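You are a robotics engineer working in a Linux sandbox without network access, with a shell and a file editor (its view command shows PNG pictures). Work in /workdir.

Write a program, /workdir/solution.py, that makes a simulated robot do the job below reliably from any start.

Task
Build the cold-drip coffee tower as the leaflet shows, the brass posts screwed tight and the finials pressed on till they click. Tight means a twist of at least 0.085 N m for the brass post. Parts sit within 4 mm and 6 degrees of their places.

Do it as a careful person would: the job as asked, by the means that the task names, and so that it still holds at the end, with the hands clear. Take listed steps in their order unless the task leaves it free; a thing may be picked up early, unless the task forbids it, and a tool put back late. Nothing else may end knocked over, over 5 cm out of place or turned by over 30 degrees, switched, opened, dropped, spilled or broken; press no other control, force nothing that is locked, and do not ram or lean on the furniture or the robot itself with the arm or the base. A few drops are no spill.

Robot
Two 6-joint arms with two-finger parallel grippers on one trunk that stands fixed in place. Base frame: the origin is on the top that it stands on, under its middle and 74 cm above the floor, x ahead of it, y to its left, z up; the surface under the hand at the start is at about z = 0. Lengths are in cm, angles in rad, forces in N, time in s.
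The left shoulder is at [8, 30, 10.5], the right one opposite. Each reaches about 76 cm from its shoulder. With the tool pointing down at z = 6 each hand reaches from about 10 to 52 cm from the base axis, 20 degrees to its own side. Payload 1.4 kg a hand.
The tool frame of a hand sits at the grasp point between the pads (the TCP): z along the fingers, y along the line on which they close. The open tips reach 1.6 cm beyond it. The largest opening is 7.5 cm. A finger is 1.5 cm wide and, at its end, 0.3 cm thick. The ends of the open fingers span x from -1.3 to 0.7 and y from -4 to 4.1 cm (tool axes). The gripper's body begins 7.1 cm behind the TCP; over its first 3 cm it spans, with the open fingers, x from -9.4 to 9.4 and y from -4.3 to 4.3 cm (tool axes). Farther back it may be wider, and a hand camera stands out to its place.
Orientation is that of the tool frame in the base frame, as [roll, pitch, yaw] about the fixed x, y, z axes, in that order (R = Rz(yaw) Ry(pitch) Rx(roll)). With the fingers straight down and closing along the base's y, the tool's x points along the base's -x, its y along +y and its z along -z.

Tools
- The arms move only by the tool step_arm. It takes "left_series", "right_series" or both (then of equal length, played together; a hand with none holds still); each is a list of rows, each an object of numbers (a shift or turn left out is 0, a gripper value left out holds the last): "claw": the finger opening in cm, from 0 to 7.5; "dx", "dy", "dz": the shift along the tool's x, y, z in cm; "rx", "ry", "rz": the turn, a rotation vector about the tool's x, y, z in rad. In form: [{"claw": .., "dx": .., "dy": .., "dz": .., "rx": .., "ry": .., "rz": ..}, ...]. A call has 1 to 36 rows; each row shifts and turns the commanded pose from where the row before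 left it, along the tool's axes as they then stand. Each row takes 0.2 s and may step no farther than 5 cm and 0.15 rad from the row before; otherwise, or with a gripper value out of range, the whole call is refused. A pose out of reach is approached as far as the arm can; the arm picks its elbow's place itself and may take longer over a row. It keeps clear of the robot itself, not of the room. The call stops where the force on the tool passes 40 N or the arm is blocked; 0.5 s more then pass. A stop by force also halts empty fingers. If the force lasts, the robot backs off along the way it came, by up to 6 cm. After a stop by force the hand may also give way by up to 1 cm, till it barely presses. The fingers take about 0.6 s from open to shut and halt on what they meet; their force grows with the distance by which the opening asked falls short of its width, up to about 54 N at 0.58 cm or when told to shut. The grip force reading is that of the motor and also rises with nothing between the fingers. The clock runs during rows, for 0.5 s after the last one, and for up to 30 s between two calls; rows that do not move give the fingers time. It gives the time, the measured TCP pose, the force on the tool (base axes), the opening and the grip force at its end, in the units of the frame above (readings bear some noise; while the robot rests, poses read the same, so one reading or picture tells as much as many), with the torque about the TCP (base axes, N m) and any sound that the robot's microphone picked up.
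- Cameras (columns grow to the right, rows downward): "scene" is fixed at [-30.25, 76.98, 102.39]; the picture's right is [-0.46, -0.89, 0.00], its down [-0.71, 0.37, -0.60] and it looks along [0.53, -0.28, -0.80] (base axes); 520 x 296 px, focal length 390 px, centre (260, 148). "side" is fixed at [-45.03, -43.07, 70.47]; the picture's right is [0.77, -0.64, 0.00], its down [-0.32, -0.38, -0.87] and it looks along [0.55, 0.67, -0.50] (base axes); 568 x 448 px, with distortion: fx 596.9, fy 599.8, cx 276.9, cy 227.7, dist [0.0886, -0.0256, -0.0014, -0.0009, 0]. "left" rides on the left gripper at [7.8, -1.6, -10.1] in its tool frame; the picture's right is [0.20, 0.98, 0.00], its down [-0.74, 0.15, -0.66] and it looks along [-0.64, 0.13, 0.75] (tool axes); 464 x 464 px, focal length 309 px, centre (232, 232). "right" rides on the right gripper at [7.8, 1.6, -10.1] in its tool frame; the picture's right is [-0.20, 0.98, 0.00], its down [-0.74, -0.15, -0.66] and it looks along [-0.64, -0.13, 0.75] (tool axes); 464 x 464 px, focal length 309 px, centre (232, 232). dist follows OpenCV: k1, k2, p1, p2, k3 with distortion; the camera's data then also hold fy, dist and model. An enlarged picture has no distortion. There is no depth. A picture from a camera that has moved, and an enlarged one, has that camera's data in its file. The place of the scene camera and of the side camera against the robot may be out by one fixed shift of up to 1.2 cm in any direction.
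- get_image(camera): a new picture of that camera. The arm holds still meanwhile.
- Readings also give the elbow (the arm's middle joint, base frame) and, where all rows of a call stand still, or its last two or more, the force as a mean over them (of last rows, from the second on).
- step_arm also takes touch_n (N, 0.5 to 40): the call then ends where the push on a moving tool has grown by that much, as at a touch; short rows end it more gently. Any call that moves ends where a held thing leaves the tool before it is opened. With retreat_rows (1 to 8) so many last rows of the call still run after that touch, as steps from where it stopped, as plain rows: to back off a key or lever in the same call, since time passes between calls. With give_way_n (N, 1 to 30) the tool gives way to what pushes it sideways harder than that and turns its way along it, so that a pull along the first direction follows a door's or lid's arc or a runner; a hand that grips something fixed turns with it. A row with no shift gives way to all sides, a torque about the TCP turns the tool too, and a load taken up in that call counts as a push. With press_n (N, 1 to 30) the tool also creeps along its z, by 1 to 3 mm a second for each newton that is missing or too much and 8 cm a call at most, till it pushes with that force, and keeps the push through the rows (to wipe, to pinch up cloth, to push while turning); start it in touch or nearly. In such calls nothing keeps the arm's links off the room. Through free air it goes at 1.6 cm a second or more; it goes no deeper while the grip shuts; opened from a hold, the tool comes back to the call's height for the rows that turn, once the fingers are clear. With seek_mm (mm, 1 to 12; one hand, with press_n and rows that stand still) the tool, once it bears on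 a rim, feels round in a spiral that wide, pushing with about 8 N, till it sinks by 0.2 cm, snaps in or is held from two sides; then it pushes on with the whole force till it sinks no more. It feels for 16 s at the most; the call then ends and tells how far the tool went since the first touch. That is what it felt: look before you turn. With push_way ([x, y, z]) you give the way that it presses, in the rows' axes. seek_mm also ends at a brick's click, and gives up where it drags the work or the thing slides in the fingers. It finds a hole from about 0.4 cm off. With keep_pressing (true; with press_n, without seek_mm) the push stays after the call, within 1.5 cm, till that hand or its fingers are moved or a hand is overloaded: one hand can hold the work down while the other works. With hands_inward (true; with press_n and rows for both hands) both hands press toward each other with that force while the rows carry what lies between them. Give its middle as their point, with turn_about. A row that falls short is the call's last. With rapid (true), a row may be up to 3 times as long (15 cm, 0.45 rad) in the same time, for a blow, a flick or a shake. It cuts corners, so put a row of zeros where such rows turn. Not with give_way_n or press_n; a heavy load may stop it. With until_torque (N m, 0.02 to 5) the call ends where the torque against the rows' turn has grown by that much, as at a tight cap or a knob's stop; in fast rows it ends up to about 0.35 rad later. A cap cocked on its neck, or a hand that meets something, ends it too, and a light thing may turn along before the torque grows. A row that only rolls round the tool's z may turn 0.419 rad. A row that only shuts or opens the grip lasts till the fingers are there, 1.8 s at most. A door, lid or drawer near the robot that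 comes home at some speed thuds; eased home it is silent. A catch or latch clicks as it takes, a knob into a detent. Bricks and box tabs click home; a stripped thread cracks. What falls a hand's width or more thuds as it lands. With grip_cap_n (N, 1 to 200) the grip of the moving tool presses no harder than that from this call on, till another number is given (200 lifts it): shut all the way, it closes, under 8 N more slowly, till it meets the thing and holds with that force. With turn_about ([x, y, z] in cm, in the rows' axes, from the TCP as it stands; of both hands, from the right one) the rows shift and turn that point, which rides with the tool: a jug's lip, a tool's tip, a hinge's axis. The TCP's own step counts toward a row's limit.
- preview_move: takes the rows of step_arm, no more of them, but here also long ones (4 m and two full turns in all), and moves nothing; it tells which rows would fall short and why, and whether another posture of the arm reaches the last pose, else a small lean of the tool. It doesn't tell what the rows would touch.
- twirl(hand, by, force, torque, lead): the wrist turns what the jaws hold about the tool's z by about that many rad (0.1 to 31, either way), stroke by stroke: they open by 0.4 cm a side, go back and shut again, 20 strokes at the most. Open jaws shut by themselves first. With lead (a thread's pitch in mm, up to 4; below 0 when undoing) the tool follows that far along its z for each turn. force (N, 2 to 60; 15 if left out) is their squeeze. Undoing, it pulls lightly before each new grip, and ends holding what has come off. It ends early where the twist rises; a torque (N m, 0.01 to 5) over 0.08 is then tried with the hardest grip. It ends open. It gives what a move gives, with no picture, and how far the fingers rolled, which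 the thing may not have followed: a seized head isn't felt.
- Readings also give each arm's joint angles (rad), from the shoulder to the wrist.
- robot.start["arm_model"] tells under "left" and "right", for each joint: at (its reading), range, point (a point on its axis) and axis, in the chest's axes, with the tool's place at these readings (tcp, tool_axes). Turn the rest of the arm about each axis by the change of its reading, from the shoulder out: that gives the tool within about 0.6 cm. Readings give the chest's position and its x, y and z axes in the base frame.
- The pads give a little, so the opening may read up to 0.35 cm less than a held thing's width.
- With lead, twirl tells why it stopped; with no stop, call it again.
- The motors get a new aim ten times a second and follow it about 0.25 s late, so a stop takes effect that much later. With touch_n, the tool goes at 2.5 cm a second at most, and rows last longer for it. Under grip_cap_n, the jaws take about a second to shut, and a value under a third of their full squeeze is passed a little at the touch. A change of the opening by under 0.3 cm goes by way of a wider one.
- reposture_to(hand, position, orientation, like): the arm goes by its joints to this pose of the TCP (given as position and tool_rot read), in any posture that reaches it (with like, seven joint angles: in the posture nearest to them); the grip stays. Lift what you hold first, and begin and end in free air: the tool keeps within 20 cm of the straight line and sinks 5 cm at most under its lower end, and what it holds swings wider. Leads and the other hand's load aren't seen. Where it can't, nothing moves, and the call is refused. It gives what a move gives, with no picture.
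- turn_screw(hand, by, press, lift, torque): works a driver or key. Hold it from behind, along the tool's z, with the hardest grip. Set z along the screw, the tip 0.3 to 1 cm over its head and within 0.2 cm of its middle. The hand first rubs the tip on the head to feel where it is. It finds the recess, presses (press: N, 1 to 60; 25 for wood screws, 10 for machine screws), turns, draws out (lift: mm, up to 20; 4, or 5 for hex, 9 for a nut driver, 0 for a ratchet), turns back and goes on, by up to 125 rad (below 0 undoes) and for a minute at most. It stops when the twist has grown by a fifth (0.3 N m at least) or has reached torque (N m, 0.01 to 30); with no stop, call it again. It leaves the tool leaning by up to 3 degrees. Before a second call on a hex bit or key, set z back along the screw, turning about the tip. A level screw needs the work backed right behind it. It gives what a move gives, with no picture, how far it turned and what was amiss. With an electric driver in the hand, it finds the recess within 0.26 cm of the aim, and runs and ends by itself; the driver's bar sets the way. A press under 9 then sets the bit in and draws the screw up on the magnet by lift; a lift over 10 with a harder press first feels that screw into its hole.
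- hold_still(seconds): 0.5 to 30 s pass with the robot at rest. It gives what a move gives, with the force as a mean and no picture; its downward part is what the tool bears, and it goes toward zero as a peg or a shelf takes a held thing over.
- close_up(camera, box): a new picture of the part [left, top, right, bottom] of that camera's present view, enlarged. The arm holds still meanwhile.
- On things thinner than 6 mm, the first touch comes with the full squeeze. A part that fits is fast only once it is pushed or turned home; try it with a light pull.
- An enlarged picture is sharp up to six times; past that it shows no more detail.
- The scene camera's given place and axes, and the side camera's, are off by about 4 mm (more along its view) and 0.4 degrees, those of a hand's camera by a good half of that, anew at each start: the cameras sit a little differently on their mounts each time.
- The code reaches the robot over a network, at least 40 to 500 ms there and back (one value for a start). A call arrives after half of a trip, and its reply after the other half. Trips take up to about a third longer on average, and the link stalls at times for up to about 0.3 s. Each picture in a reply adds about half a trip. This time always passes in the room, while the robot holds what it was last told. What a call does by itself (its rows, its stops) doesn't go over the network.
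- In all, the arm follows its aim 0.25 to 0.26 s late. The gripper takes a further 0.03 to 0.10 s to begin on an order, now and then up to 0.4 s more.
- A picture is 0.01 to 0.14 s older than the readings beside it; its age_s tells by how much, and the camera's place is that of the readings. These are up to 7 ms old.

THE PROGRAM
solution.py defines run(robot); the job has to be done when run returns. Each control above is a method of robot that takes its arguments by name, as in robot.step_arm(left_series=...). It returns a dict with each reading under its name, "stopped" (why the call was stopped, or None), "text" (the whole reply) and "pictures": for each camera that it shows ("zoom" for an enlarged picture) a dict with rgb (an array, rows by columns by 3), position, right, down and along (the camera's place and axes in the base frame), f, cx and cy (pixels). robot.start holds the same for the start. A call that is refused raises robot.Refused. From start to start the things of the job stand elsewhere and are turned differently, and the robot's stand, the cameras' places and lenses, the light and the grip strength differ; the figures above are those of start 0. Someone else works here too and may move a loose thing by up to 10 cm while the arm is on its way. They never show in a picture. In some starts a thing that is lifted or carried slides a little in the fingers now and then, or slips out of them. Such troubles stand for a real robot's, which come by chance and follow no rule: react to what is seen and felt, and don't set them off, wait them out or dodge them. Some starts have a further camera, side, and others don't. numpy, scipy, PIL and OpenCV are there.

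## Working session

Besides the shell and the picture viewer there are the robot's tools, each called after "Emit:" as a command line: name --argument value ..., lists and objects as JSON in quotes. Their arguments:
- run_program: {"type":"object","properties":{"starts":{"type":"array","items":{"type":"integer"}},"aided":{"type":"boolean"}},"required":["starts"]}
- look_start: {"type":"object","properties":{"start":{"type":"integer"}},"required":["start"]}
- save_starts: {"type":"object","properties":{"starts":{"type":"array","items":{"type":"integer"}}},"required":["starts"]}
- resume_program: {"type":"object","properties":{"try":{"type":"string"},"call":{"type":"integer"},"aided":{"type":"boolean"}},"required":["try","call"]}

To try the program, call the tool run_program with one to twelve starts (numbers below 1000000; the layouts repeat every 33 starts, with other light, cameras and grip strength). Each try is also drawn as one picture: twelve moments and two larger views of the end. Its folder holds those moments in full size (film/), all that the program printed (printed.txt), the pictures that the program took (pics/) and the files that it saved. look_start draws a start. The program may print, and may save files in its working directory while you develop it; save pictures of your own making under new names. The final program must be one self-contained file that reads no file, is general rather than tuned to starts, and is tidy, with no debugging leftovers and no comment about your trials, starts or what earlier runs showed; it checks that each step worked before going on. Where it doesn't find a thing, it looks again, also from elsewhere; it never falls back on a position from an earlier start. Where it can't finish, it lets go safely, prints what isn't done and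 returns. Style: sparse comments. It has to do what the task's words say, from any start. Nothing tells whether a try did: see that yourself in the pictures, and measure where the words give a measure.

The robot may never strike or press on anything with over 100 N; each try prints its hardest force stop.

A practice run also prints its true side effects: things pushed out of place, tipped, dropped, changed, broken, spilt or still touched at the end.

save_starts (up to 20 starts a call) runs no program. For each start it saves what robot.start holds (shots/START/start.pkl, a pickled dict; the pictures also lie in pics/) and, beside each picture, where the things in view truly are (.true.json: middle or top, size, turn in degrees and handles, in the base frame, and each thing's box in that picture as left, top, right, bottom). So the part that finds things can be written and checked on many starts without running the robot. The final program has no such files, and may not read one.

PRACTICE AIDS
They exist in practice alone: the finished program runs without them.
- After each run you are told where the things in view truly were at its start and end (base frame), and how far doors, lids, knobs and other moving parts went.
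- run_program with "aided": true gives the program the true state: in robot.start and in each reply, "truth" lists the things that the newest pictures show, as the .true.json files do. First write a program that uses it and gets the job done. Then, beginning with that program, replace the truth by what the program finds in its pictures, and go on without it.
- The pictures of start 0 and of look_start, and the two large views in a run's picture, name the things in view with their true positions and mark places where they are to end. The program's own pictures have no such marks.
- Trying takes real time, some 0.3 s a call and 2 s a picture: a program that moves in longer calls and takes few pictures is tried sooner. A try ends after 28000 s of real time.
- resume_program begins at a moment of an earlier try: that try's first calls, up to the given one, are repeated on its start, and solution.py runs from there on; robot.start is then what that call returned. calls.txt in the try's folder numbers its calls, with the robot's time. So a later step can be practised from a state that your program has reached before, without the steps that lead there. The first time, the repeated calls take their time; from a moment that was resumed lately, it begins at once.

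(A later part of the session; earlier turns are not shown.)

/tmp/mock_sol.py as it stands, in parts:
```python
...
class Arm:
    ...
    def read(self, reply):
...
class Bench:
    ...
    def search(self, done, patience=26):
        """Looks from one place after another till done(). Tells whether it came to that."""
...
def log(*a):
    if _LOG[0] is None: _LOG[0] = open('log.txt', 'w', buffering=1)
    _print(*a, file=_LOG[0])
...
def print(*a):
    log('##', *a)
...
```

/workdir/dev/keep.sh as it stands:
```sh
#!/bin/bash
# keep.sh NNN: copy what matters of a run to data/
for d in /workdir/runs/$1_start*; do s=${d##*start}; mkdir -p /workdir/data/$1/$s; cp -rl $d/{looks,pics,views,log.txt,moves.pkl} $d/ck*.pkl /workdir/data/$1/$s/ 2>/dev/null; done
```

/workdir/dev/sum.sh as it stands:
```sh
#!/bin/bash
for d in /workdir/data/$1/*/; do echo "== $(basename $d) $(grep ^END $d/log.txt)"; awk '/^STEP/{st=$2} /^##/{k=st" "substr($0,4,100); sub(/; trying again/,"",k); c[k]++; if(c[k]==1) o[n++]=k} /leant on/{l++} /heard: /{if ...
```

Emit:
run_program --starts '[34,36,74,75,44,45,46,47,48,50,51,52]' --aided true

```text
start 34: the program ran to its end; ended at 1216 s after 721 calls; force stops 0; side effects: none; picture: runs/029_start34/film.png
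truly, at the start (base frame, cm): tall glass beaker middle [50.5, 21.7, 3.7], turned -16.0 degrees; beaker collar middle [22.2, -13.9, 0.9], turned -6.0 degrees; narrow coffee glass middle [56.7, 0.0, 3.3], turned 110.0 degrees; stemmed steel filter middle [21.0, 4.4, 1.9], turned -23.0 degrees; steel drip spreader middle [47.9, -22.6, 0.9], turned 9.0 degrees; wide water glass middle [10.4, 1.0, 3.6], turned -130.0 degrees; wooden water lid middle [42.9, 1.1, 0.9], turned 125.0 degrees; brass drip valve middle [29.4, 50.7, 5.8], turned -91.0 degrees; round deck middle [44.1, 37.7, 1.9], turned -94.0 degrees; round deck middle [45.1, 54.7, 1.9], turned -94.0 degrees; black post middle [26.2, 33.3, 6.3], turned -91.0 degrees; black post middle [26.3, 38.8, 6.3], turned -91.0 degrees; black post middle [26.5, 44.3, 6.3], turned -91.0 degrees; brass post middle [31.8, 33.2, 6.7], turned -91.0 degrees; brass finial middle [12.1, 39.8, 1.1], turned -27.0 degrees; brass post middle [31.9, 38.7, 6.7], turned -91.0 degrees
truly, at the end (base frame, cm): tall glass beaker middle [36.4, 17.0, 4.9], turned 2.0 degrees; narrow coffee glass middle [36.4, 17.0, 14.3], turned 94.0 degrees; stemmed steel filter middle [36.4, 16.9, 14.9], turned 19.0 degrees; wide water glass middle [36.5, 16.9, 24.4], turned -10.0 degrees; wooden water lid middle [36.5, 16.9, 28.2], turned 110.0 degrees; brass drip valve middle [36.6, 16.9, 25.8], turned -150.0 degrees; round deck middle [36.4, 17.0, 12.1], turned -90.0 degrees; round deck middle [36.6, 16.9, 21.9], turned -91.0 degrees; black post middle [42.0, 16.9, 18.1], turned -138.0 degrees; black post middle [33.7, 12.3, 18.1], turned -145.0 degrees; black post middle [33.8, 21.8, 18.1], turned -144.0 degrees; brass post middle [42.0, 17.0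, 8.3], turned -116.0 degrees; brass finial middle [33.8, 21.8, 23.6], turned 4.0 degrees; brass post middle [33.7, 12.2, 8.3], turned -138.0 degrees; brass finial middle [42.0, 16.9, 23.6], turned -39.0 degrees; brass post middle [33.8, 21.8, 8.3], turned -132.0 degrees
steps 19 calls 717 pics 176 cpu 116

start 36: the program ran to its end; ended at 1291 s after 646 calls; force stops 0; side effects: none; picture: runs/029_start36/film.png
truly, at the start (base frame, cm): tall glass beaker middle [53.6, -12.3, 3.7], turned -70.0 degrees; beaker collar middle [19.0, -22.8, 0.9], turned 169.0 degrees; narrow coffee glass middle [9.6, -48.2, 3.3], turned 134.0 degrees; stemmed steel filter middle [54.4, -37.8, 1.9], turned 161.0 degrees; steel drip spreader middle [28.4, -35.0, 0.9], turned 175.0 degrees; wide water glass middle [52.1, -23.0, 3.6], turned 141.0 degrees; wooden water lid middle [22.9, -47.7, 0.9], turned 89.0 degrees; brass drip valve middle [26.9, 20.3, 5.8], turned -97.0 degrees; round deck middle [43.4, 7.2, 1.9], turned -92.0 degrees; round deck middle [44.0, 24.2, 1.9], turned -92.0 degrees; black post middle [22.1, 3.3, 6.3], turned -97.0 degrees; black post middle [22.7, 8.7, 6.3], turned -97.0 degrees; black post middle [23.3, 14.2, 6.3], turned -97.0 degrees; brass post middle [27.6, 2.6, 6.7], turned -97.0 degrees; brass finial middle [18.9, -15.1, 1.1], turned 30.0 degrees; brass post middle [28.3, 8.1, 6.7], turned -97.0 degrees
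truly, at the end (base frame, cm): tall glass beaker middle [36.4, -12.9, 4.9], turned -104.0 degrees; narrow coffee glass middle [36.4, -12.9, 14.3], turned -84.0 degrees; wide water glass middle [36.5, -13.0, 24.4], turned 176.0 degrees; wooden water lid middle [36.5, -13.0, 28.2], turned -170.0 degrees; brass drip valve middle [36.5, -13.0, 25.8], turned -145.0 degrees; round deck middle [36.4, -12.9, 12.1], turned -91.0 degrees; round deck middle [36.5, -13.0, 21.9], turned -91.0 degrees; black post middle [42.0, -13.0, 18.1], turned -139.0 degrees; black post middle [33.9, -8.2, 18.1], turned -139.0 degrees; black post middle [33.7, -17.6, 18.1], turned -139.0 degrees; brass post middle [42.0, -13.1, 8.3], turned -134.0 degrees; brass finial middle [33.9, -8.2, 23.6], turned 52.0 degrees; brass post middle [33.7, -17.7, 8.3], turned -139.0 degrees; brass finial middle [42.0, -13.0, 23.6], turned 131.0 degrees; brass post middle [33.8, -8.1, 8.3], turned -140.0 degrees; brass finial middle [33.7, -17.6, 23.6], turned 86.0 degrees
steps 19 calls 642 pics 148 cpu 102

start 74: the program ran to its end; ended at 1345 s after 645 calls; force stops 0; side effects: none; picture: runs/029_start74/film.png
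truly, at the start (base frame, cm): tall glass beaker middle [52.0, 24.1, 3.7], turned -104.0 degrees; beaker collar middle [22.9, 28.1, 0.9], turned 100.0 degrees; narrow coffee glass middle [38.1, -15.0, 3.3], turned -60.0 degrees; stemmed steel filter middle [12.5, 21.8, 1.9], turned 176.0 degrees; steel drip spreader middle [18.7, -12.6, 0.9], turned -151.0 degrees; wide water glass middle [11.7, 8.4, 3.6], turned 168.0 degrees; wooden water lid middle [49.5, 3.8, 0.9], turned 120.0 degrees; brass drip valve middle [26.2, 63.1, 5.8], turned -93.0 degrees; round deck middle [40.8, 46.4, 1.9], turned -97.0 degrees; round deck middle [42.8, 63.3, 1.9], turned -97.0 degrees; black post middle [22.6, 45.8, 6.3], turned -93.0 degrees; black post middle [22.8, 51.3, 6.3], turned -93.0 degrees; black post middle [23.1, 56.8, 6.3], turned -93.0 degrees; brass post middle [28.2, 45.5, 6.7], turned -93.0 degrees; brass finial middle [10.7, 45.0, 1.1], turned 49.0 degrees; brass post middle [28.4, 51.0, 6.7], turned -93.0 degrees
truly, at the end (base frame, cm): tall glass beaker middle [36.3, 27.0, 4.9], turned -102.0 degrees; narrow coffee glass middle [36.4, 27.0, 14.3], turned -8.0 degrees; stemmed steel filter middle [36.4, 27.0, 14.9], turned -177.0 degrees; wide water glass middle [36.6, 26.9, 24.4], turned -144.0 degrees; wooden water lid middle [36.6, 26.9, 28.2], turned 132.0 degrees; brass drip valve middle [36.6, 26.9, 25.8], turned -157.0 degrees; round deck middle [36.5, 27.0, 12.1], turned -90.0 degrees; round deck middle [36.6, 27.0, 21.9], turned -90.0 degrees; black post middle [42.0, 27.0, 18.1], turned -145.0 degrees; black post middle [33.7, 22.2, 18.1], turned -174.0 degrees; brass post middle [42.0, 27.0, 8.3], turned -114.0 degrees; brass finial middle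 [42.0, 27.0, 23.6], turned -53.0 degrees; brass post middle [33.7, 22.2, 8.3], turned -175.0 degrees; brass finial middle [33.7, 22.2, 23.6], turned 68.0 degrees
steps 19 calls 641 pics 146 cpu 104

start 75: the program ran to its end; ended at 1047 s after 609 calls; force stops 0; side effects: none; picture: runs/029_start75/film.png
truly, at the start (base frame, cm): tall glass beaker middle [21.8, 10.2, 3.7], turned 11.0 degrees; beaker collar middle [20.3, 31.2, 0.9], turned -24.0 degrees; narrow coffee glass middle [57.0, 9.5, 3.3], turned -36.0 degrees; stemmed steel filter middle [19.8, -10.7, 1.9], turned -83.0 degrees; steel drip spreader middle [10.7, -0.8, 0.9], turned -83.0 degrees; wide water glass middle [47.8, 12.5, 3.6], turned 108.0 degrees; wooden water lid middle [34.2, -12.9, 0.9], turned -31.0 degrees; brass drip valve middle [28.1, 63.0, 5.8], turned -107.0 degrees; round deck middle [44.1, 45.4, 1.9], turned -90.0 degrees; round deck middle [44.1, 62.4, 1.9], turned -90.0 degrees; black post middle [20.4, 47.0, 6.3], turned -107.0 degrees; black post middle [22.0, 52.3, 6.3], turned -107.0 degrees; black post middle [23.6, 57.5, 6.3], turned -107.0 degrees; brass post middle [25.8, 45.4, 6.7], turned -107.0 degrees; brass finial middle [47.9, 34.6, 1.1], turned 125.0 degrees; brass post middle [27.4, 50.7, 6.7], turned -107.0 degrees
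truly, at the end (base frame, cm): tall glass beaker middle [36.4, 27.1, 4.9], turned 65.0 degrees; narrow coffee glass middle [36.3, 26.9, 14.3], turned -18.0 degrees; stemmed steel filter middle [36.4, 26.9, 14.9], turned -23.0 degrees; wide water glass middle [36.4, 26.8, 24.4], turned 101.0 degrees; wooden water lid middle [36.4, 26.8, 28.2], turned 22.0 degrees; brass drip valve middle [36.4, 26.8, 25.8], turned -176.0 degrees; round deck middle [36.4, 26.9, 12.1], turned -90.0 degrees; round deck middle [36.5, 26.9, 21.9], turned -90.0 degrees; black post middle [42.0, 27.0, 18.1], turned -162.0 degrees; black post middle [33.7, 22.2, 18.1], turned 180.0 degrees; black post middle [33.7, 31.7, 18.1], turned -174.0 degrees; brass post middle [41.9, 27.0, 8.3], turned -163.0 degrees; brass finial middle [33.7, 31.7, 23.6], turned -157.0 degrees; brass post middle [33.7, 22.2, 8.3], turned 180.0 degrees; brass finial middle [33.7, 22.2, 23.6], turned 125.0 degrees; brass post middle [33.7, 31.8, 8.3], turned -162.0 degrees
steps 19 calls 605 pics 138 cpu 91

start 44: the program ran to its end; ended at 1106 s after 626 calls; force stops 0; side effects: none; picture: runs/029_start44/film.png
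truly, at the start (base frame, cm): tall glass beaker middle [51.8, -18.8, 3.7], turned -167.0 degrees; beaker collar middle [19.3, -30.4, 0.9], turned -146.0 degrees; narrow coffee glass middle [59.3, -32.7, 3.3], turned 110.0 degrees; stemmed steel filter middle [47.7, -34.7, 1.9], turned 3.0 degrees; steel drip spreader middle [18.7, -52.3, 0.9], turned 94.0 degrees; wide water glass middle [15.5, -9.6, 3.6], turned 142.0 degrees; wooden water lid middle [39.5, -32.3, 0.9], turned 153.0 degrees; round deck middle [43.7, 6.0, 1.9], turned -90.0 degrees; round deck middle [43.7, 23.0, 1.9], turned -90.0 degrees; black post middle [24.4, 2.0, 6.3], turned -97.0 degrees; black post middle [25.1, 7.4, 6.3], turned -97.0 degrees; black post middle [25.8, 12.9, 6.3], turned -97.0 degrees; brass post middle [30.0, 1.3, 6.7], turned -97.0 degrees; brass finial middle [26.7, -39.9, 1.1], turned 39.0 degrees; brass post middle [30.7, 6.7, 6.7], turned -97.0 degrees; brass finial middle [31.4, -27.7, 1.1], turned -23.0 degrees
truly, at the end (base frame, cm): tall glass beaker middle [36.5, -13.0, 4.9], turned -179.0 degrees; narrow coffee glass middle [36.4, -13.0, 14.3], turned 140.0 degrees; stemmed steel filter middle [36.3, -13.0, 14.9], turned 51.0 degrees; wide water glass middle [36.5, -13.0, 24.4], turned 142.0 degrees; wooden water lid middle [36.5, -12.9, 28.2], turned -170.0 degrees; brass drip valve middle [36.6, -12.9, 25.8], turned -134.0 degrees; round deck middle [36.4, -13.0, 12.1], turned -90.0 degrees; round deck middle [36.5, -13.0, 21.9], turned -90.0 degrees; black post middle [42.1, -13.0, 18.1], turned -138.0 degrees; black post middle [33.7, -8.2, 18.1], turned -102.0 degrees; black post middle [33.8, -17.7, 18.1], turned -138.0 degrees; brass post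 middle [42.0, -13.0, 8.3], turned -138.0 degrees; brass finial middle [42.1, -13.0, 23.6], turned 88.0 degrees; brass post middle [33.7, -8.2, 8.3], turned -119.0 degrees; brass finial middle [33.7, -8.2, 23.6], turned 25.0 degrees; brass post middle [33.7, -17.8, 8.3], turned -138.0 degrees
steps 19 calls 622 pics 144 cpu 94

start 45: the program ran to its end; ended at 1197 s after 652 calls; force stops 0; side effects: none; picture: runs/029_start45/film.png
truly, at the start (base frame, cm): tall glass beaker middle [38.7, -11.2, 3.7], turned -19.0 degrees; beaker collar middle [19.4, 19.0, 0.9], turned 116.0 degrees; narrow coffee glass middle [58.3, -3.3, 3.3], turned 40.0 degrees; stemmed steel filter middle [13.7, 10.1, 1.9], turned -44.0 degrees; steel drip spreader middle [27.1, -8.2, 0.9], turned 171.0 degrees; wide water glass middle [52.4, 8.4, 3.6], turned -33.0 degrees; wooden water lid middle [18.6, -20.6, 0.9], turned 41.0 degrees; brass drip valve middle [28.9, 50.1, 5.8], turned -93.0 degrees; round deck middle [43.1, 34.6, 1.9], turned -89.0 degrees; round deck middle [42.8, 51.6, 1.9], turned -89.0 degrees; black post middle [25.3, 32.7, 6.3], turned -93.0 degrees; black post middle [25.6, 38.2, 6.3], turned -93.0 degrees; black post middle [25.8, 43.7, 6.3], turned -93.0 degrees; brass post middle [30.9, 32.5, 6.7], turned -93.0 degrees; brass finial middle [11.1, 49.3, 1.1], turned -43.0 degrees; brass post middle [31.2, 38.0, 6.7], turned -93.0 degrees
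truly, at the end (base frame, cm): tall glass beaker middle [36.4, 17.0, 4.9], turned 77.0 degrees; narrow coffee glass middle [36.5, 17.0, 14.3], turned 52.0 degrees; stemmed steel filter middle [36.4, 16.9, 14.9], turned -38.0 degrees; wide water glass middle [36.6, 17.2, 24.4], turned -22.0 degrees; wooden water lid middle [36.6, 17.1, 28.2], turned 118.0 degrees; brass drip valve middle [36.6, 17.1, 25.8], turned -169.0 degrees; round deck middle [36.3, 17.0, 12.1], turned -90.0 degrees; round deck middle [36.6, 17.0, 21.9], turned -90.0 degrees; black post middle [42.0, 17.1, 18.1], turned -138.0 degrees; black post middle [33.7, 12.3, 18.1], turned -163.0 degrees; black post middle [33.8, 21.8, 18.1], turned -150.0 degrees; brass post middle [41.9, 17.0, 8.3], turned -118.0 degrees; brass finial middle [42.0, 17.1, 23.6], turned -141.0 degrees; brass post middle [33.7, 12.3, 8.3], turned -144.0 degrees; brass finial middle [33.7, 12.2, 23.6], turned -132.0 degrees; brass post middle [33.7, 21.8, 8.3], turned -152.0 degrees
steps 19 calls 648 pics 154 cpu 105

start 46: the program ran to its end; ended at 1298 s after 729 calls; force stops 0; side effects: none; picture: runs/029_start46/film.png
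truly, at the start (base frame, cm): tall glass beaker middle [30.0, 21.4, 3.7], turned -138.0 degrees; beaker collar middle [49.2, 7.9, 0.9], turned 4.0 degrees; narrow coffee glass middle [64.1, 23.1, 3.3], turned -50.0 degrees; stemmed steel filter middle [17.4, 29.1, 1.9], turned -56.0 degrees; steel drip spreader middle [35.2, -1.5, 0.9], turned 7.0 degrees; wide water glass middle [12.9, 17.9, 3.6], turned -123.0 degrees; wooden water lid middle [21.5, 0.1, 0.9], turned -80.0 degrees; brass drip valve middle [25.6, 72.5, 5.8], turned -88.0 degrees; round deck middle [40.8, 56.8, 1.9], turned -88.0 degrees; round deck middle [40.2, 73.8, 1.9], turned -88.0 degrees; black post middle [23.3, 54.9, 6.3], turned -88.0 degrees; black post middle [23.1, 60.4, 6.3], turned -88.0 degrees; black post middle [23.0, 65.9, 6.3], turned -88.0 degrees; brass post middle [28.9, 55.1, 6.7], turned -88.0 degrees; brass finial middle [40.4, 24.9, 1.1], turned -109.0 degrees; brass post middle [28.7, 60.6, 6.7], turned -88.0 degrees
truly, at the end (base frame, cm): tall glass beaker middle [36.5, 36.9, 4.9], turned -120.0 degrees; wide water glass middle [36.6, 36.9, 24.4], turned -84.0 degrees; wooden water lid middle [36.7, 36.9, 28.2], turned -15.0 degrees; brass drip valve middle [36.5, 36.9, 25.8], turned -144.0 degrees; round deck middle [36.4, 36.9, 12.1], turned -90.0 degrees; round deck middle [36.6, 37.0, 21.9], turned -90.0 degrees; black post middle [33.7, 41.7, 18.1], turned -126.0 degrees; black post middle [33.7, 32.2, 18.1], turned -132.0 degrees; brass finial middle [33.7, 41.8, 23.6], turned -104.0 degrees; brass post middle [33.7, 41.7, 8.3], turned -139.0 degrees; brass finial middle [42.0, 37.0, 23.6], turned -21.0 degrees; brass post middle [33.7, 32.2, 8.3],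 turned -124.0 degrees; brass finial middle [33.7, 32.2, 23.6], turned 28.0 degrees; green bar cloth middle [45.9, -40.0, 1.5]
steps 19 calls 725 pics 177 cpu 128

start 47: the program ran to its end; ended at 1094 s after 650 calls; force stops 0; side effects: none; picture: runs/029_start47/film.png
truly, at the start (base frame, cm): tall glass beaker middle [42.3, -1.9, 3.7], turned 118.0 degrees; beaker collar middle [13.6, -9.6, 0.9], turned -100.0 degrees; narrow coffee glass middle [11.4, 6.4, 3.3], turned 170.0 degrees; stemmed steel filter middle [51.1, -13.6, 1.9], turned 55.0 degrees; steel drip spreader middle [33.7, -18.2, 0.9], turned 115.0 degrees; wide water glass middle [51.9, 5.6, 3.6], turned 35.0 degrees; wooden water lid middle [32.3, -1.6, 0.9], turned -33.0 degrees; brass drip valve middle [20.4, 51.3, 5.8], turned -75.0 degrees; round deck middle [41.2, 38.8, 1.9], turned -96.0 degrees; round deck middle [43.0, 55.7, 1.9], turned -96.0 degrees; black post middle [22.2, 33.6, 6.3], turned -75.0 degrees; black post middle [20.8, 38.9, 6.3], turned -75.0 degrees; black post middle [19.4, 44.3, 6.3], turned -75.0 degrees; brass post middle [27.6, 35.1, 6.7], turned -75.0 degrees; brass finial middle [48.0, 15.5, 1.1], turned 44.0 degrees; brass post middle [26.2, 40.4, 6.7], turned -75.0 degrees
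truly, at the end (base frame, cm): tall glass beaker middle [36.4, 17.0, 4.9], turned 160.0 degrees; narrow coffee glass middle [36.3, 17.1, 14.3], turned -135.0 degrees; stemmed steel filter middle [36.3, 17.0, 14.9], turned 73.0 degrees; wide water glass middle [36.7, 17.1, 24.4], turned 53.0 degrees; wooden water lid middle [36.7, 17.0, 28.2], turned -14.0 degrees; brass drip valve middle [36.6, 17.1, 25.8], turned -155.0 degrees; round deck middle [36.5, 17.1, 12.1], turned -89.0 degrees; round deck middle [36.6, 17.1, 21.9], turned 151.0 degrees; black post middle [42.1, 17.1, 18.1], turned -137.0 degrees; black post middle [33.8, 12.2, 18.1], turned -155.0 degrees; black post middle [33.7, 21.8, 18.1], turned -169.0 degrees; brass post middle [42.1, 17.1, 8.3], turned -103.0 degrees; brass finial middle [42.1, 17.1, 23.6], turned 82.0 degrees; brass post middle [33.9, 12.2, 8.3], turned -137.0 degrees; brass finial middle [33.7, 21.8, 23.6], turned 147.0 degrees; brass post middle [33.7, 21.7, 8.3], turned -137.0 degrees
steps 19 calls 646 pics 147 cpu 97

start 48: the program ran to its end; ended at 1321 s after 644 calls; force stops 0; side effects: none; picture: runs/029_start48/film.png
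truly, at the start (base frame, cm): tall glass beaker middle [37.6, -14.7, 3.7], turned 21.0 degrees; beaker collar middle [21.6, 20.4, 0.9], turned 67.0 degrees; narrow coffee glass middle [26.6, -15.9, 3.3], turned -179.0 degrees; stemmed steel filter middle [0.1, 15.3, 1.9], turned -109.0 degrees; steel drip spreader middle [0.1, -13.9, 0.9], turned 64.0 degrees; wide water glass middle [24.4, 7.4, 3.6], turned 159.0 degrees; wooden water lid middle [18.1, -7.3, 0.9], turned -70.0 degrees; brass drip valve middle [53.0, 44.8, 5.8], turned -129.0 degrees; round deck middle [55.8, 22.0, 1.9], turned -130.0 degrees; round deck middle [66.8, 34.9, 1.9], turned -130.0 degrees; black post middle [39.8, 32.9, 6.3], turned -129.0 degrees; black post middle [43.3, 37.2, 6.3], turned -129.0 degrees; black post middle [46.7, 41.5, 6.3], turned -129.0 degrees; brass post middle [44.2, 29.4, 6.7], turned -129.0 degrees; brass finial middle [36.5, -2.7, 1.1], turned -179.0 degrees; brass post middle [47.6, 33.7, 6.7], turned -129.0 degrees
truly, at the end (base frame, cm): tall glass beaker middle [37.7, 14.5, 4.9], turned 53.0 degrees; narrow coffee glass middle [37.6, 14.5, 14.3], turned -140.0 degrees; stemmed steel filter middle [37.6, 14.5, 14.9], turned -76.0 degrees; wide water glass middle [37.8, 14.4, 24.4], turned 180.0 degrees; wooden water lid middle [37.7, 14.4, 28.2], turned -26.0 degrees; brass drip valve middle [37.8, 14.3, 25.8], turned -166.0 degrees; round deck middle [37.7, 14.5, 12.1], turned -135.0 degrees; round deck middle [37.9, 14.5, 21.9], turned -135.0 degrees; black post middle [41.7, 10.6, 18.1], turned -159.0 degrees; black post middle [32.4, 13.1, 18.1], turned -172.0 degrees; brass post middle [41.6, 10.6, 8.3], turned -150.0 degrees; brass finial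 middle [39.3, 19.8, 23.6], turned -170.0 degrees; brass finial middle [32.4, 13.1, 23.6], turned -109.0 degrees; brass post middle [32.4, 13.1, 8.3], turned -159.0 degrees; brass finial middle [41.7, 10.6, 23.6], turned -65.0 degrees
steps 19 calls 640 pics 145 cpu 101

start 50: the program ran to its end; ended at 1176 s after 638 calls; force stops 0; side effects: none; picture: runs/029_start50/film.png
truly, at the start (base frame, cm): tall glass beaker middle [52.0, 16.5, 3.7], turned 117.0 degrees; beaker collar middle [13.1, 16.0, 0.9], turned 65.0 degrees; narrow coffee glass middle [41.1, 9.7, 3.3], turned 24.0 degrees; stemmed steel filter middle [11.4, 5.6, 1.9], turned 98.0 degrees; steel drip spreader middle [40.2, -9.5, 0.9], turned 161.0 degrees; wide water glass middle [16.7, -12.0, 3.6], turned 48.0 degrees; wooden water lid middle [25.9, -0.8, 0.9], turned -29.0 degrees; brass drip valve middle [22.2, 58.5, 5.8], turned -105.0 degrees; round deck middle [42.3, 46.4, 1.9], turned -91.0 degrees; round deck middle [42.5, 63.4, 1.9], turned -91.0 degrees; black post middle [14.9, 42.3, 6.3], turned -105.0 degrees; black post middle [16.3, 47.6, 6.3], turned -105.0 degrees; black post middle [17.8, 52.9, 6.3], turned -105.0 degrees; brass post middle [20.3, 40.8, 6.7], turned -105.0 degrees; brass finial middle [48.2, 36.2, 1.1], turned 37.0 degrees; brass post middle [21.7, 46.1, 6.7], turned -105.0 degrees
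truly, at the end (base frame, cm): tall glass beaker middle [36.4, 27.0, 4.9], turned 136.0 degrees; narrow coffee glass middle [36.4, 27.0, 14.3], turned 48.0 degrees; stemmed steel filter middle [36.4, 27.1, 14.9], turned -172.0 degrees; wide water glass middle [36.5, 26.9, 24.4], turned 121.0 degrees; wooden water lid middle [36.4, 26.9, 28.2], turned 37.0 degrees; brass drip valve middle [36.5, 26.9, 25.8], turned -180.0 degrees; round deck middle [36.4, 27.0, 12.1], turned -90.0 degrees; round deck middle [36.5, 26.9, 21.9], turned -90.0 degrees; black post middle [33.8, 22.2, 18.1], turned 150.0 degrees; black post middle [33.8, 31.8, 18.1], turned 169.0 degrees; brass finial middle [33.8, 31.8, 23.6], turned 91.0 degrees; brass post middle [33.7, 22.2, 8.3], turned -180.0 degrees; brass finial middle [42.0, 27.0, 23.6], turned -91.0 degrees; brass post middle [33.7, 31.7, 8.3], turned -162.0 degrees; brass finial middle [33.8, 22.2, 23.6], turned 134.0 degrees
steps 19 calls 634 pics 147 cpu 100

start 51: the program ran to its end; ended at 1325 s after 646 calls; force stops 0; side effects: none; picture: runs/029_start51/film.png
truly, at the start (base frame, cm): tall glass beaker middle [52.5, 18.1, 3.7], turned 174.0 degrees; beaker collar middle [15.1, -19.8, 0.9], turned 101.0 degrees; narrow coffee glass middle [48.7, -18.2, 3.3], turned 38.0 degrees; stemmed steel filter middle [56.6, 6.9, 1.9], turned 8.0 degrees; steel drip spreader middle [27.5, -23.8, 0.9], turned -111.0 degrees; wide water glass middle [15.2, -1.1, 3.6], turned 173.0 degrees; wooden water lid middle [17.4, 8.5, 0.9], turned 1.0 degrees; brass drip valve middle [28.7, 49.4, 5.8], turned -116.0 degrees; round deck middle [43.7, 36.0, 1.9], turned -90.0 degrees; round deck middle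 [43.7, 53.0, 1.9], turned -90.0 degrees; black post middle [18.4, 34.9, 6.3], turned -116.0 degrees; black post middle [20.8, 39.9, 6.3], turned -116.0 degrees; black post middle [23.3, 44.8, 6.3], turned -116.0 degrees; brass post middle [23.4, 32.4, 6.7], turned -116.0 degrees; brass finial middle [11.5, 19.9, 1.1], turned -41.0 degrees; brass post middle [25.8, 37.4, 6.7], turned -116.0 degrees
truly, at the end (base frame, cm): tall glass beaker middle [36.4, 16.9, 4.9], turned -138.0 degrees; narrow coffee glass middle [36.4, 17.1, 14.3], turned 81.0 degrees; stemmed steel filter middle [36.5, 17.1, 14.9], turned -10.0 degrees; wide water glass middle [36.5, 16.9, 24.4], turned -121.0 degrees; wooden water lid middle [36.5, 16.9, 28.2], turned 26.0 degrees; brass drip valve middle [36.5, 16.9, 25.8], turned 173.0 degrees; round deck middle [36.4, 17.0, 12.1], turned -90.0 degrees; round deck middle [36.6, 16.9, 21.9], turned 150.0 degrees; black post middle [33.8, 21.7, 18.1], turned 174.0 degrees; black post middle [42.0, 16.9, 18.1], turned 168.0 degrees; black post middle [33.7, 12.2, 18.1], turned 174.0 degrees; brass post middle [42.0, 16.9, 8.3], turned -109.0 degrees; brass finial middle [33.7, 21.7, 23.6], turned -30.0 degrees; brass post middle [33.7, 12.2, 8.3], turned 161.0 degrees; brass finial middle [42.0, 16.9, 23.6], turned 127.0 degrees; brass post middle [33.7, 21.7, 8.3], turned -150.0 degrees
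steps 19 calls 642 pics 147 cpu 105

start 52: the program ran to its end; ended at 1351 s after 659 calls; force stops 0; side effects: none; picture: runs/029_start52/film.png
truly, at the start (base frame, cm): tall glass beaker middle [54.7, -14.5, 3.7], turned -147.0 degrees; beaker collar middle [27.6, -28.2, 0.9], turned -91.0 degrees; narrow coffee glass middle [28.4, -35.2, 3.3], turned -86.0 degrees; stemmed steel filter middle [61.5, -41.9, 1.9], turned -57.0 degrees; steel drip spreader middle [14.5, -45.0, 0.9], turned -89.0 degrees; wide water glass middle [36.4, -31.9, 3.6], turned 168.0 degrees; wooden water lid middle [28.6, -55.3, 0.9], turned 70.0 degrees; brass drip valve middle [24.3, 20.5, 5.8], turned -92.0 degrees; round deck middle [42.5, 10.5, 1.9], turned -81.0 degrees; round deck middle [39.9, 27.3, 1.9], turned -81.0 degrees; black post middle [20.8, 3.2, 6.3], turned -92.0 degrees; black post middle [21.0, 8.7, 6.3], turned -92.0 degrees; black post middle [21.3, 14.2, 6.3], turned -92.0 degrees; brass post middle [26.4, 2.9, 6.7], turned -92.0 degrees; brass post middle [26.6, 8.4, 6.7], turned -92.0 degrees; brass finial middle [22.4, -11.5, 1.1], turned 100.0 degrees
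truly, at the end (base frame, cm): tall glass beaker middle [36.5, -13.1, 4.9], turned -163.0 degrees; narrow coffee glass middle [36.3, -13.1, 14.3], turned -45.0 degrees; stemmed steel filter middle [36.3, -13.2, 14.9], turned -4.0 degrees; wide water glass middle [36.5, -13.0, 24.4], turned -143.0 degrees; wooden water lid middle [36.5, -13.1, 28.2], turned 147.0 degrees; brass drip valve middle [36.4, -13.0, 25.8], turned -139.0 degrees; round deck middle [36.4, -13.0, 12.1], turned -90.0 degrees; round deck middle [36.5, -13.0, 21.9], turned -90.0 degrees; black post middle [42.0, -13.0, 18.1], turned -133.0 degrees; black post middle [33.8, -8.2, 18.1], turned -139.0 degrees; black post middle [33.7, -17.7, 18.1], turned -144.0 degrees; brass finial middle [33.8, -8.2, 23.6], turned 11.0 degrees; brass post middle [33.7, -17.8, 8.3], turned -154.0 degrees; brass finial middle [42.0, -13.0, 23.6], turned 99.0 degrees; brass post middle [33.8, -8.2, 8.3], turned -120.0 degrees; brass finial middle [33.7, -17.7, 23.6], turned 84.0 degrees
steps 19 calls 655 pics 149 cpu 103
```

```bash
cd /workdir; dev/keep.sh 029; dev/sum.sh 029; grep -h ^TRUE data/029/*/log.txt | cut -c1-250; grep -c WARY data/029/*/log.txt
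```

```text
== 34 END 19 calls 717 t 1215.5 cpu 116
   4x 6 the narrow is not where it was
   1x 6 the narrow has to be set down in another way
   1x 6 the narrow has to be taken anew
   1x 8 the spreader has to be taken in another way
   1x 15 the left arm was stopped: out of reach
== 36 END 19 calls 642 t 1289.1 cpu 102
== 44 END 19 calls 622 t 1105.2 cpu 94
   1x 3 the right arm was stopped: out of reach
== 45 END 19 calls 648 t 1196.0 cpu 105
== 46 END 19 calls 725 t 1297.1 cpu 128
   2x 12 the deck slipped out of the fingers
   2x 14 the left arm was stopped: out of reach
   3x 15 the left arm was stopped: out of reach
   1x 15 the finial slipped out of the fingers
   1x 16 the wide slipped out of the fingers
   leant 0  [15 thud ]
== 47 END 19 calls 646 t 1093.5 cpu 97
== 48 END 19 calls 640 t 1318.2 cpu 101
   1x 3 the beaker has to be taken in another way
   1x 7 the left arm was stopped: out of reach
== 50 END 19 calls 634 t 1174.5 cpu 100
   1x 4 the collar is not where it was
== 51 END 19 calls 642 t 1322.6 cpu 105
   1x 7 the filter has to be taken in another way
== 52 END 19 calls 655 t 1348.3 cpu 103
   1x 7 the filter is not where it was
== 74 END 19 calls 641 t 1342.1 cpu 104
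== 75 END 19 calls 605 t 1046.8 cpu 91
TRUE [36.5 17. ] bea -1+0 z4.9 | col -1+1 z8.8 | dec -1+0 z12.1 | nar -1+0 z14.3 | fil -1-1 z14.9 | spr -1+0 z17.8 | dec +1-1 z21.9 | wid +0-1 z24.4 | val +1-1 z25.8 | lid +0-1 z28.2 |
TRUE [ 36.5 -13. ] bea -1+1 z4.9 | col -1+1 z8.8 | dec -1+1 z12.1 | nar -1+1 z14.3 | fil -1+2 z14.9 | spr -1+1 z17.8 | dec +0+0 z21.9 | wid +0+0 z24.4 | val +0+0 z25.8 | lid +0+0 z28.2 |
TRUE [ 36.5 -13. ] bea +0+0 z4.9 | col +0+0 z8.8 | dec -1+0 z12.1 | nar -1+0 z14.3 | fil -2+0 z14.9 | spr -2+1 z17.8 | dec +0+0 z21.9 | wid +0+0 z24.4 | val +1+1 z25.8 | lid +0+1 z28.2 |
TRUE [36.5 17. ] bea -1+0 z4.9 | col -1+0 z8.8 | dec -2+0 z12.1 | nar +0+0 z14.3 | fil -1-1 z14.9 | spr -1+0 z17.8 | dec +1+0 z21.9 | wid +1+2 z24.4 | val +1+1 z25.8 | lid +1+1 z28.2 |
TRUE [37. 37.] bea -5-1 z4.9 | col -5+0 z8.8 | dec -6-1 z12.1 | nar -6-1 z14.3 | fil -7-2 z14.9 | dec -4+0 z21.9 | wid -4-1 z24.4 | val -5-1 z25.8 | lid -3-1 z28.2 |
TRUE [36.5 17. ] bea -1+0 z4.9 | col +0+0 z8.8 | dec +0+1 z12.1 | nar -2+1 z14.3 | fil -2+0 z14.9 | spr -1+0 z17.8 | dec +1+1 z21.9 | wid +2+1 z24.4 | val +1+1 z25.8 | lid +2+0 z28.2 |
TRUE [38.  14.5] bea -3+0 z4.9 | col -2+0 z8.8 | dec -3+0 z12.1 | nar -4+0 z14.3 | fil -4+0 z14.9 | spr -3+0 z17.8 | dec -1+0 z21.9 | wid -2-1 z24.4 | val -2-2 z25.8 | lid -3-1 z28.2 |
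TRUE [36.5 27. ] bea -1+0 z4.9 | col -2+0 z8.8 | dec -1+0 z12.1 | nar -1+0 z14.3 | fil -1+1 z14.9 | spr -2+0 z17.8 | dec +0-1 z21.9 | wid +0-1 z24.4 | val +0-1 z25.8 | lid -1-1 z28.2 |
TRUE [36.5 16.5] bea -1+4 z4.9 | col +0+4 z8.8 | dec -1+5 z12.1 | nar -1+6 z14.3 | fil +0+6 z14.9 | spr +0+6 z17.8 | dec +1+4 z21.9 | wid +0+4 z24.4 | val +0+4 z25.8 | lid +0+4 z28.2 |
TRUE [ 36.5 -13. ] bea +0-1 z4.9 | col +0-1 z8.8 | dec -1+0 z12.1 | nar -2-1 z14.3 | fil -2-2 z14.9 | spr -2+0 z17.8 | dec +0+0 z21.9 | wid +0+0 z24.4 | val -1+0 z25.8 | lid +0-1 z28.2 |
TRUE [36.5 27. ] bea -2+0 z4.9 | col -1-1 z8.8 | dec +0+0 z12.1 | nar -1+0 z14.3 | fil -1+0 z14.9 | spr -1-1 z17.8 | dec +1+0 z21.9 | wid +1-1 z24.4 | val +1-1 z25.8 | lid +1-1 z28.2 |
TRUE [36.5 27. ] bea -1+1 z4.9 | col -1+1 z8.8 | dec -1-1 z12.1 | nar -2-1 z14.3 | fil -1-1 z14.9 | spr -1-2 z17.8 | dec +0-1 z21.9 | wid -1-2 z24.4 | val -1-2 z25.8 | lid -1-2 z28.2 |
data/029/34/log.txt:8
data/029/36/log.txt:0
data/029/44/log.txt:0
data/029/45/log.txt:0
data/029/46/log.txt:0
data/029/47/log.txt:0
data/029/48/log.txt:0
data/029/50/log.txt:0
data/029/51/log.txt:1
data/029/52/log.txt:2
data/029/74/log.txt:0
data/029/75/log.txt:0
```

```bash
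cd /workdir; cat > dev/tight.py <<'E'
import glob,re,sys
for f in sorted(glob.glob('/workdir/runs/%s_start*/log.txt'%sys.argv[1])):
    L=open(f).read().split('\n');out=[]
    for i,l in enumerate(L):
        if l.startswith(' > tighten'):
            j=i+1;s=''
            while j<len(L) and not L[j].startswith(('STEP','##')):
                x=L[j];j+=1
                if 'until_torque' in x: s+=' |'+('S' if re.search(r'w [\d.]+ [\d.-]+ \S',x) else '')+re.search(r'Tz (\S+)',x)[1]
                elif re.search(r'step . n3 .* w 1\.',x): s+=' '+re.search(r'Tz (\S+)',x)[1]
            out.append(s.replace('0.','.'))
    print(f.split('/')[-2]);print('\n'.join('   '+o for o in out))
E
python dev/tight.py 029
```

```text
029_start34
    |.07 |.04 |.1 |.04 |.01 |.03 |.04 |S-.17 .13
    |.05 |.0 |.06 |.06 |.02 |S-.15 .12
    |.04 |.06 |.03 |.05 |.0 |S-.19 .02
029_start36
    |.02 |.07 |.05 |.08 |.05 |S-.21 .08
    |.06 |S-.05 .07 .05 .08 |.05 |.02 |.06 |.07 |S-.2 .16
    |.06 |.04 |.08 |.02 |.05 |S-.22 .2
029_start44
    |.04 |.06 |.03 |.04 |.04 |S-.18 .19
    |.08 |.03 |.08 |.02 |.05 |S-.19 .17
    |.07 |.06 |.05 |.08 |.01 |S-.17 .19
029_start45
    |.09 |.03 |.06 |.05 |.03 |S-.19 .02
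    |.06 |-.01 |.04 |.05 |.08 |S-.19 .11
    |.04 |.08 |.07 |.03 |.02 |S-.19 .2
029_start46
    |.05 |.03 |.06 |.06 |.04 |S-.2 .19
    |.05 |.05 |.04 |.03 |.01 |S-.2 .18
    |.01 |.08 |.08 |.03 |.06 |S-.19 .19
029_start47
    |.03 |.05 |.07 |.01 |.05 |S-.21 .17
    |.06 |.03 |.08 |.01 |.07 |S-.18 .14
    |.06 |.07 |.04 |.02 |.03 |S-.16 .08
029_start48
    |.09 |.07 |.04 |.05 |.04 |.07 |.06 |S-.22 .15
    |.09 |.06 |.06 |.06 |.06 |S-.22 .16
    |.05 |.07 |.06 |.02 |.06 |S-.18 .19
029_start50
    |.03 |.02 |.06 |.06 |.05 |S-.17 .16
    |.06 |.05 |.09 |.01 |.05 |S-.21 .24
    |.06 |.09 |.04 |.06 |.03 |S-.2 .2
029_start51
    |.06 |.04 |.04 |.04 |.05 |S-.17 .12 |S-.2 .16
    |.03 |.06 |.05 |.04 |.03 |S-.17 .17
    |.07 |.08 |.07 |.08 |.08 |S-.17 .17
029_start52
    |S.0 .05 |.04 |.01 |.03 |.03 |.04 |S-.16 .18
    |.05 |.08 |.01 |.08 |-.02 |S-.16 .15 |S-.2 .12
    |.07 |.04 |.03 |.02 |.06 |S-.2 .21
029_start74
    |.01 |.01 |S-.06 .08 |.04 |.03 |.07 |S-.19 .15
    |.06 |.04 |.05 |.07 |.01 |S-.22 .18
    |.07 |.03 |.06 |.04 |.07 |S-.11 .33
029_start75
    |.03 |.05 |.08 |.02 |.03 |S-.19 .17
    |.07 |.07 |.07 |.05 |.05 |S-.2 .06
    |.06 |.06 |.06 |.05 |.04 |S-.24 .14
```

```bash
cd /workdir; awk '/> tighten/{c++} c==3' data/029/34/log.txt | sed -n '/STEP 3/q;p' | tail -24 | cut -c1-260; echo; awk '/> tighten/{c++} c==2' data/029/52/log.txt | sed -n '/STEP 2/q;p' | tail -32 | cut -c1-200
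```

```text
   193 t420 step l n1 claw 0.0 {'grip_cap_n': 200} [33.63, 21.99, 10.54] F [0.3, 1.4, 0.0] Tz -0.04 w 1.6 59.3  
   194 t427 step l n28  {'until_torque': 0.13} [34.02, 22.71, 10.7] F [2.0, -1.7, 3.0] Tz 0.03 w 1.6 59.1  
   195 t428 step l n1 claw 3.3  [34.02, 22.69, 10.66] F [-0.5, -0.5, -0.2] Tz 0.06 w 3.26 0.0  
   196 t435 step l n28   [33.66, 21.99, 10.51] F [3.3, 0.3, 1.3] Tz -0.02 w 3.26 0.0  
   197 t436 step l n1 claw 0.0 {'grip_cap_n': 200} [33.66, 21.96, 10.51] F [2.2, 0.1, 0.6] Tz -0.02 w 1.59 58.7  
   198 t443 step l n28  {'until_torque': 0.13} [34.0, 22.72, 10.7] F [3.1, -1.3, 1.1] Tz 0.05 w 1.59 58.6  
   199 t444 step l n1 claw 3.3  [34.06, 22.64, 10.69] F [3.5, -0.3, 0.9] Tz 0.0 w 3.3 0.1  
   200 t451 step l n28   [33.68, 21.95, 10.57] F [3.3, 0.3, 0.8] Tz -0.04 w 3.3 0.0  
   201 t452 step l n1 claw 0.0 {'grip_cap_n': 200} [33.65, 21.95, 10.57] F [-0.2, 0.8, 1.3] Tz -0.02 w 1.6 59.2  
   202 t460 step l n28  {'until_torque': 0.13} [34.0, 22.72, 10.74] F [4.1, -1.0, 2.8] Tz 0.0 w 1.6 59.3  
   203 t460 step l n1 claw 3.3  [34.0, 22.7, 10.69] F [0.1, -0.5, -1.0] Tz 0.04 w 3.31 0.0  
   204 t467 step l n28   [33.81, 21.92, 10.55] F [2.0, 0.4, 0.8] Tz -0.06 w 3.31 0.1  
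   205 t468 step l n1 claw 0.0 {'grip_cap_n': 200} [33.66, 21.93, 10.54] F [4.5, 1.2, 1.8] Tz -0.04 w 1.6 59.0  
   206 t472 step l n28  {'until_torque': 0.13} [33.64, 22.36, 11.1] F [4.5, -0.5, 2.6] Tz -0.19 w 1.6 59.5 stopped in row 13 (left hand): the torque grew by the amount asked; the commanded pose is now the measured one stopped in row 13 (left hand): the torque 
   207 t473 step l n1 claw 3.3  [33.66, 22.2, 11.11] F [-1.6, 0.8, -0.4] Tz -0.05 w 3.29 0.1  
   208 t474 step l n1 claw 0.0 {'grip_cap_n': 200} [33.62, 22.25, 11.11] F [3.3, 0.5, 2.2] Tz -0.06 w 1.58 59.2  
   209 t475 step l n3   [33.61, 22.2, 11.07] F [5.4, -0.7, 7.6] Tz 0.02 w 1.58 58.8  
   210 t477 step l n5   [33.63, 22.17, 11.08] F [-3.2, 1.5, -0.3] Tz 0.21 w 1.58 58.8  
   211 t478 step l n5   [33.63, 22.18, 11.08] F [-3.8, 2.3, 3.6] Tz 0.2 w 1.58 59.2  
   212 t480 step l n5   [33.65, 22.19, 11.1] F [-4.0, 2.9, 0.5] Tz 0.33 w 1.58 59.0  
   213 t481 step l n1 claw 3.3  [33.59, 22.1, 11.03] F [-3.1, 0.5, -1.2] Tz 0.04 w 3.28 0.0  
   214 t482 step l n4   [33.6, 22.21, 10.97] F [3.8, -1.2, 0.5] Tz -0.04 w 3.28 0.1  
   215 t484 step l n6   [32.57, 21.6, 17.26] F [-0.6, 0.4, -2.6] Tz -0.05 w 3.28 0.1  
   216 look left f309 cpu0.3 baseB:0.89/52 deckL:0.89/59 deckL:0.90/66 beakeL:0.73/50 finiaL:0.89/100 brassB:0.92/100 brassB:0.91/74 brassB:0.88/100 blackL:0.94/74 

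   129 t312 step r n28   [33.43, -7.53, 11.22] F [3.0, 3.2, 1.2] Tz -0.02 w 3.29 0.0  
   130 t314 step r n1 claw 0.0 {'grip_cap_n': 200} [33.54, -7.35, 11.28] F [1.4, 0.6, 0.5] Tz -0.03 w 1.6 60.2  
   131 t323 step r n28  {'until_torque': 0.13} [33.65, -7.42, 11.12] F [1.3, 2.6, 1.0] Tz 0.01 w 1.6 60.4  
   132 t324 step r n1 claw 3.3  [33.69, -7.55, 11.09] F [0.7, 0.1, -0.5] Tz 0.0 w 3.27 0.1  
   133 t331 step r n28   [33.46, -7.53, 11.34] F [-0.8, 0.1, -0.8] Tz -0.04 w 3.27 0.1  
   134 t332 step r n1 claw 0.0 {'grip_cap_n': 200} [33.53, -7.39, 11.36] F [1.3, 3.0, 0.4] Tz -0.03 w 1.58 59.7  
   135 t342 step r n28  {'until_torque': 0.13} [33.57, -7.44, 11.2] F [5.5, 3.3, 3.1] Tz 0.08 w 1.58 59.6  
   136 t343 step r n1 claw 3.3  [33.63, -7.55, 11.16] F [2.0, 2.3, 0.8] Tz 0.03 w 3.28 0.0  
   137 t350 step r n28   [33.51, -7.55, 11.37] F [2.2, 4.0, 0.8] Tz -0.04 w 3.28 0.0  
   138 t351 step r n1 claw 0.0 {'grip_cap_n': 200} [33.54, -7.39, 11.37] F [2.4, 3.6, 1.8] Tz -0.08 w 1.59 59.9  
   139 t360 step r n28  {'until_torque': 0.13} [33.6, -7.44, 11.17] F [2.9, 3.0, 2.5] Tz -0.02 w 1.59 59.9  
   140 t362 step r n1 claw 3.3  [33.65, -7.53, 11.12] F [1.4, 1.4, 2.2] Tz 0.02 w 3.3 0.0  
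   141 t368 step r n28   [33.49, -7.66, 11.24] F [2.7, 3.2, 0.7] Tz -0.04 w 3.3 0.1  
   142 t370 step r n1 claw 0.0 {'grip_cap_n': 200} [33.6, -7.42, 11.27] F [3.2, 3.3, 0.1] Tz 0.0 w 1.61 59.8  
   143 t374 step r n28  {'until_torque': 0.13} [33.3, -7.48, 10.93] F [1.9, 3.8, 3.7] Tz -0.16 w 1.61 59.8 stopped in row 10 (right hand): the torque grew by the amount asked; the commanded pose is no
   144 t375 step r n1 claw 3.3  [33.36, -7.55, 10.87] F [3.0, 2.2, 0.2] Tz -0.06 w 3.32 0.1  
   145 t376 step r n1 claw 0.0 {'grip_cap_n': 200} [33.31, -7.55, 10.87] F [-1.6, -0.8, 0.4] Tz -0.04 w 1.61 59.9  
   146 t378 step r n3   [33.32, -7.51, 10.84] F [-3.1, -2.9, 0.8] Tz 0.15 w 1.61 60.2  
   147 t380 step r n5   [33.37, -7.64, 10.87] F [-2.6, -1.1, -0.3] Tz 0.17 w 1.61 59.4  
   148 t382 step r n5   [33.43, -7.58, 10.82] F [-4.3, -5.0, -0.3] Tz 0.16 w 1.61 60.1  
   149 t384 step r n5   [33.41, -7.59, 10.83] F [-5.3, -3.3, 0.5] Tz 0.18 w 1.61 60.4  
   150 t386 step r n19  {'until_torque': 0.17} [33.38, -7.29, 10.8] F [0.0, 2.0, 0.9] Tz -0.2 w 1.61 60.1 stopped in row 5 (right hand): the torque grew by the amount asked; the commanded pose is now 
   151 t388 step r n1 claw 3.3  [33.39, -7.36, 10.76] F [2.6, 2.7, 1.1] Tz -0.05 w 3.32 0.1  
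   152 t389 step r n1 claw 0.0 {'grip_cap_n': 200} [33.38, -7.38, 10.74] F [-0.2, 0.5, 0.4] Tz -0.08 w 1.6 59.6  
   153 t391 step r n3   [33.36, -7.48, 10.75] F [-4.5, -3.5, 0.8] Tz 0.12 w 1.6 60.4  
   154 t392 step r n5   [33.37, -7.51, 10.76] F [-1.7, -0.4, -1.7] Tz 0.39 w 1.59 60.0  
   155 t394 step r n5   [33.4, -7.48, 10.75] F [-3.3, -2.7, -2.3] Tz 0.35 w 1.59 60.1  
   156 t396 step r n5   [33.43, -7.44, 10.78] F [3.2, 3.9, 2.0] Tz 0.3 w 1.59 60.0  
   157 t398 step r n1 claw 3.3  [33.38, -7.64, 10.83] F [-2.3, -2.2, -1.4] Tz 0.04 w 3.3 0.0  
   158 t400 step r n6   [33.32, -7.3, 10.81] F [0.6, 0.1, -1.1] Tz -0.06 w 3.3 0.0  
   159 t402 step r n6   [33.88, -7.6, 17.57] F [1.2, 1.9, -1.1] Tz -0.05 w 3.3 0.0  
   160 look right f309 cpu0.3 baseB:0.90/52 deckL:0.84/45 deckL:0.75/54 beakeL:0.69/10 brassB:0.84/100 brassL:0.75/93 brassB:0.83/100 blackL:0.88/66 blackL:0.87/84 blackL:0.82/100 valveL:0.59/22 
```

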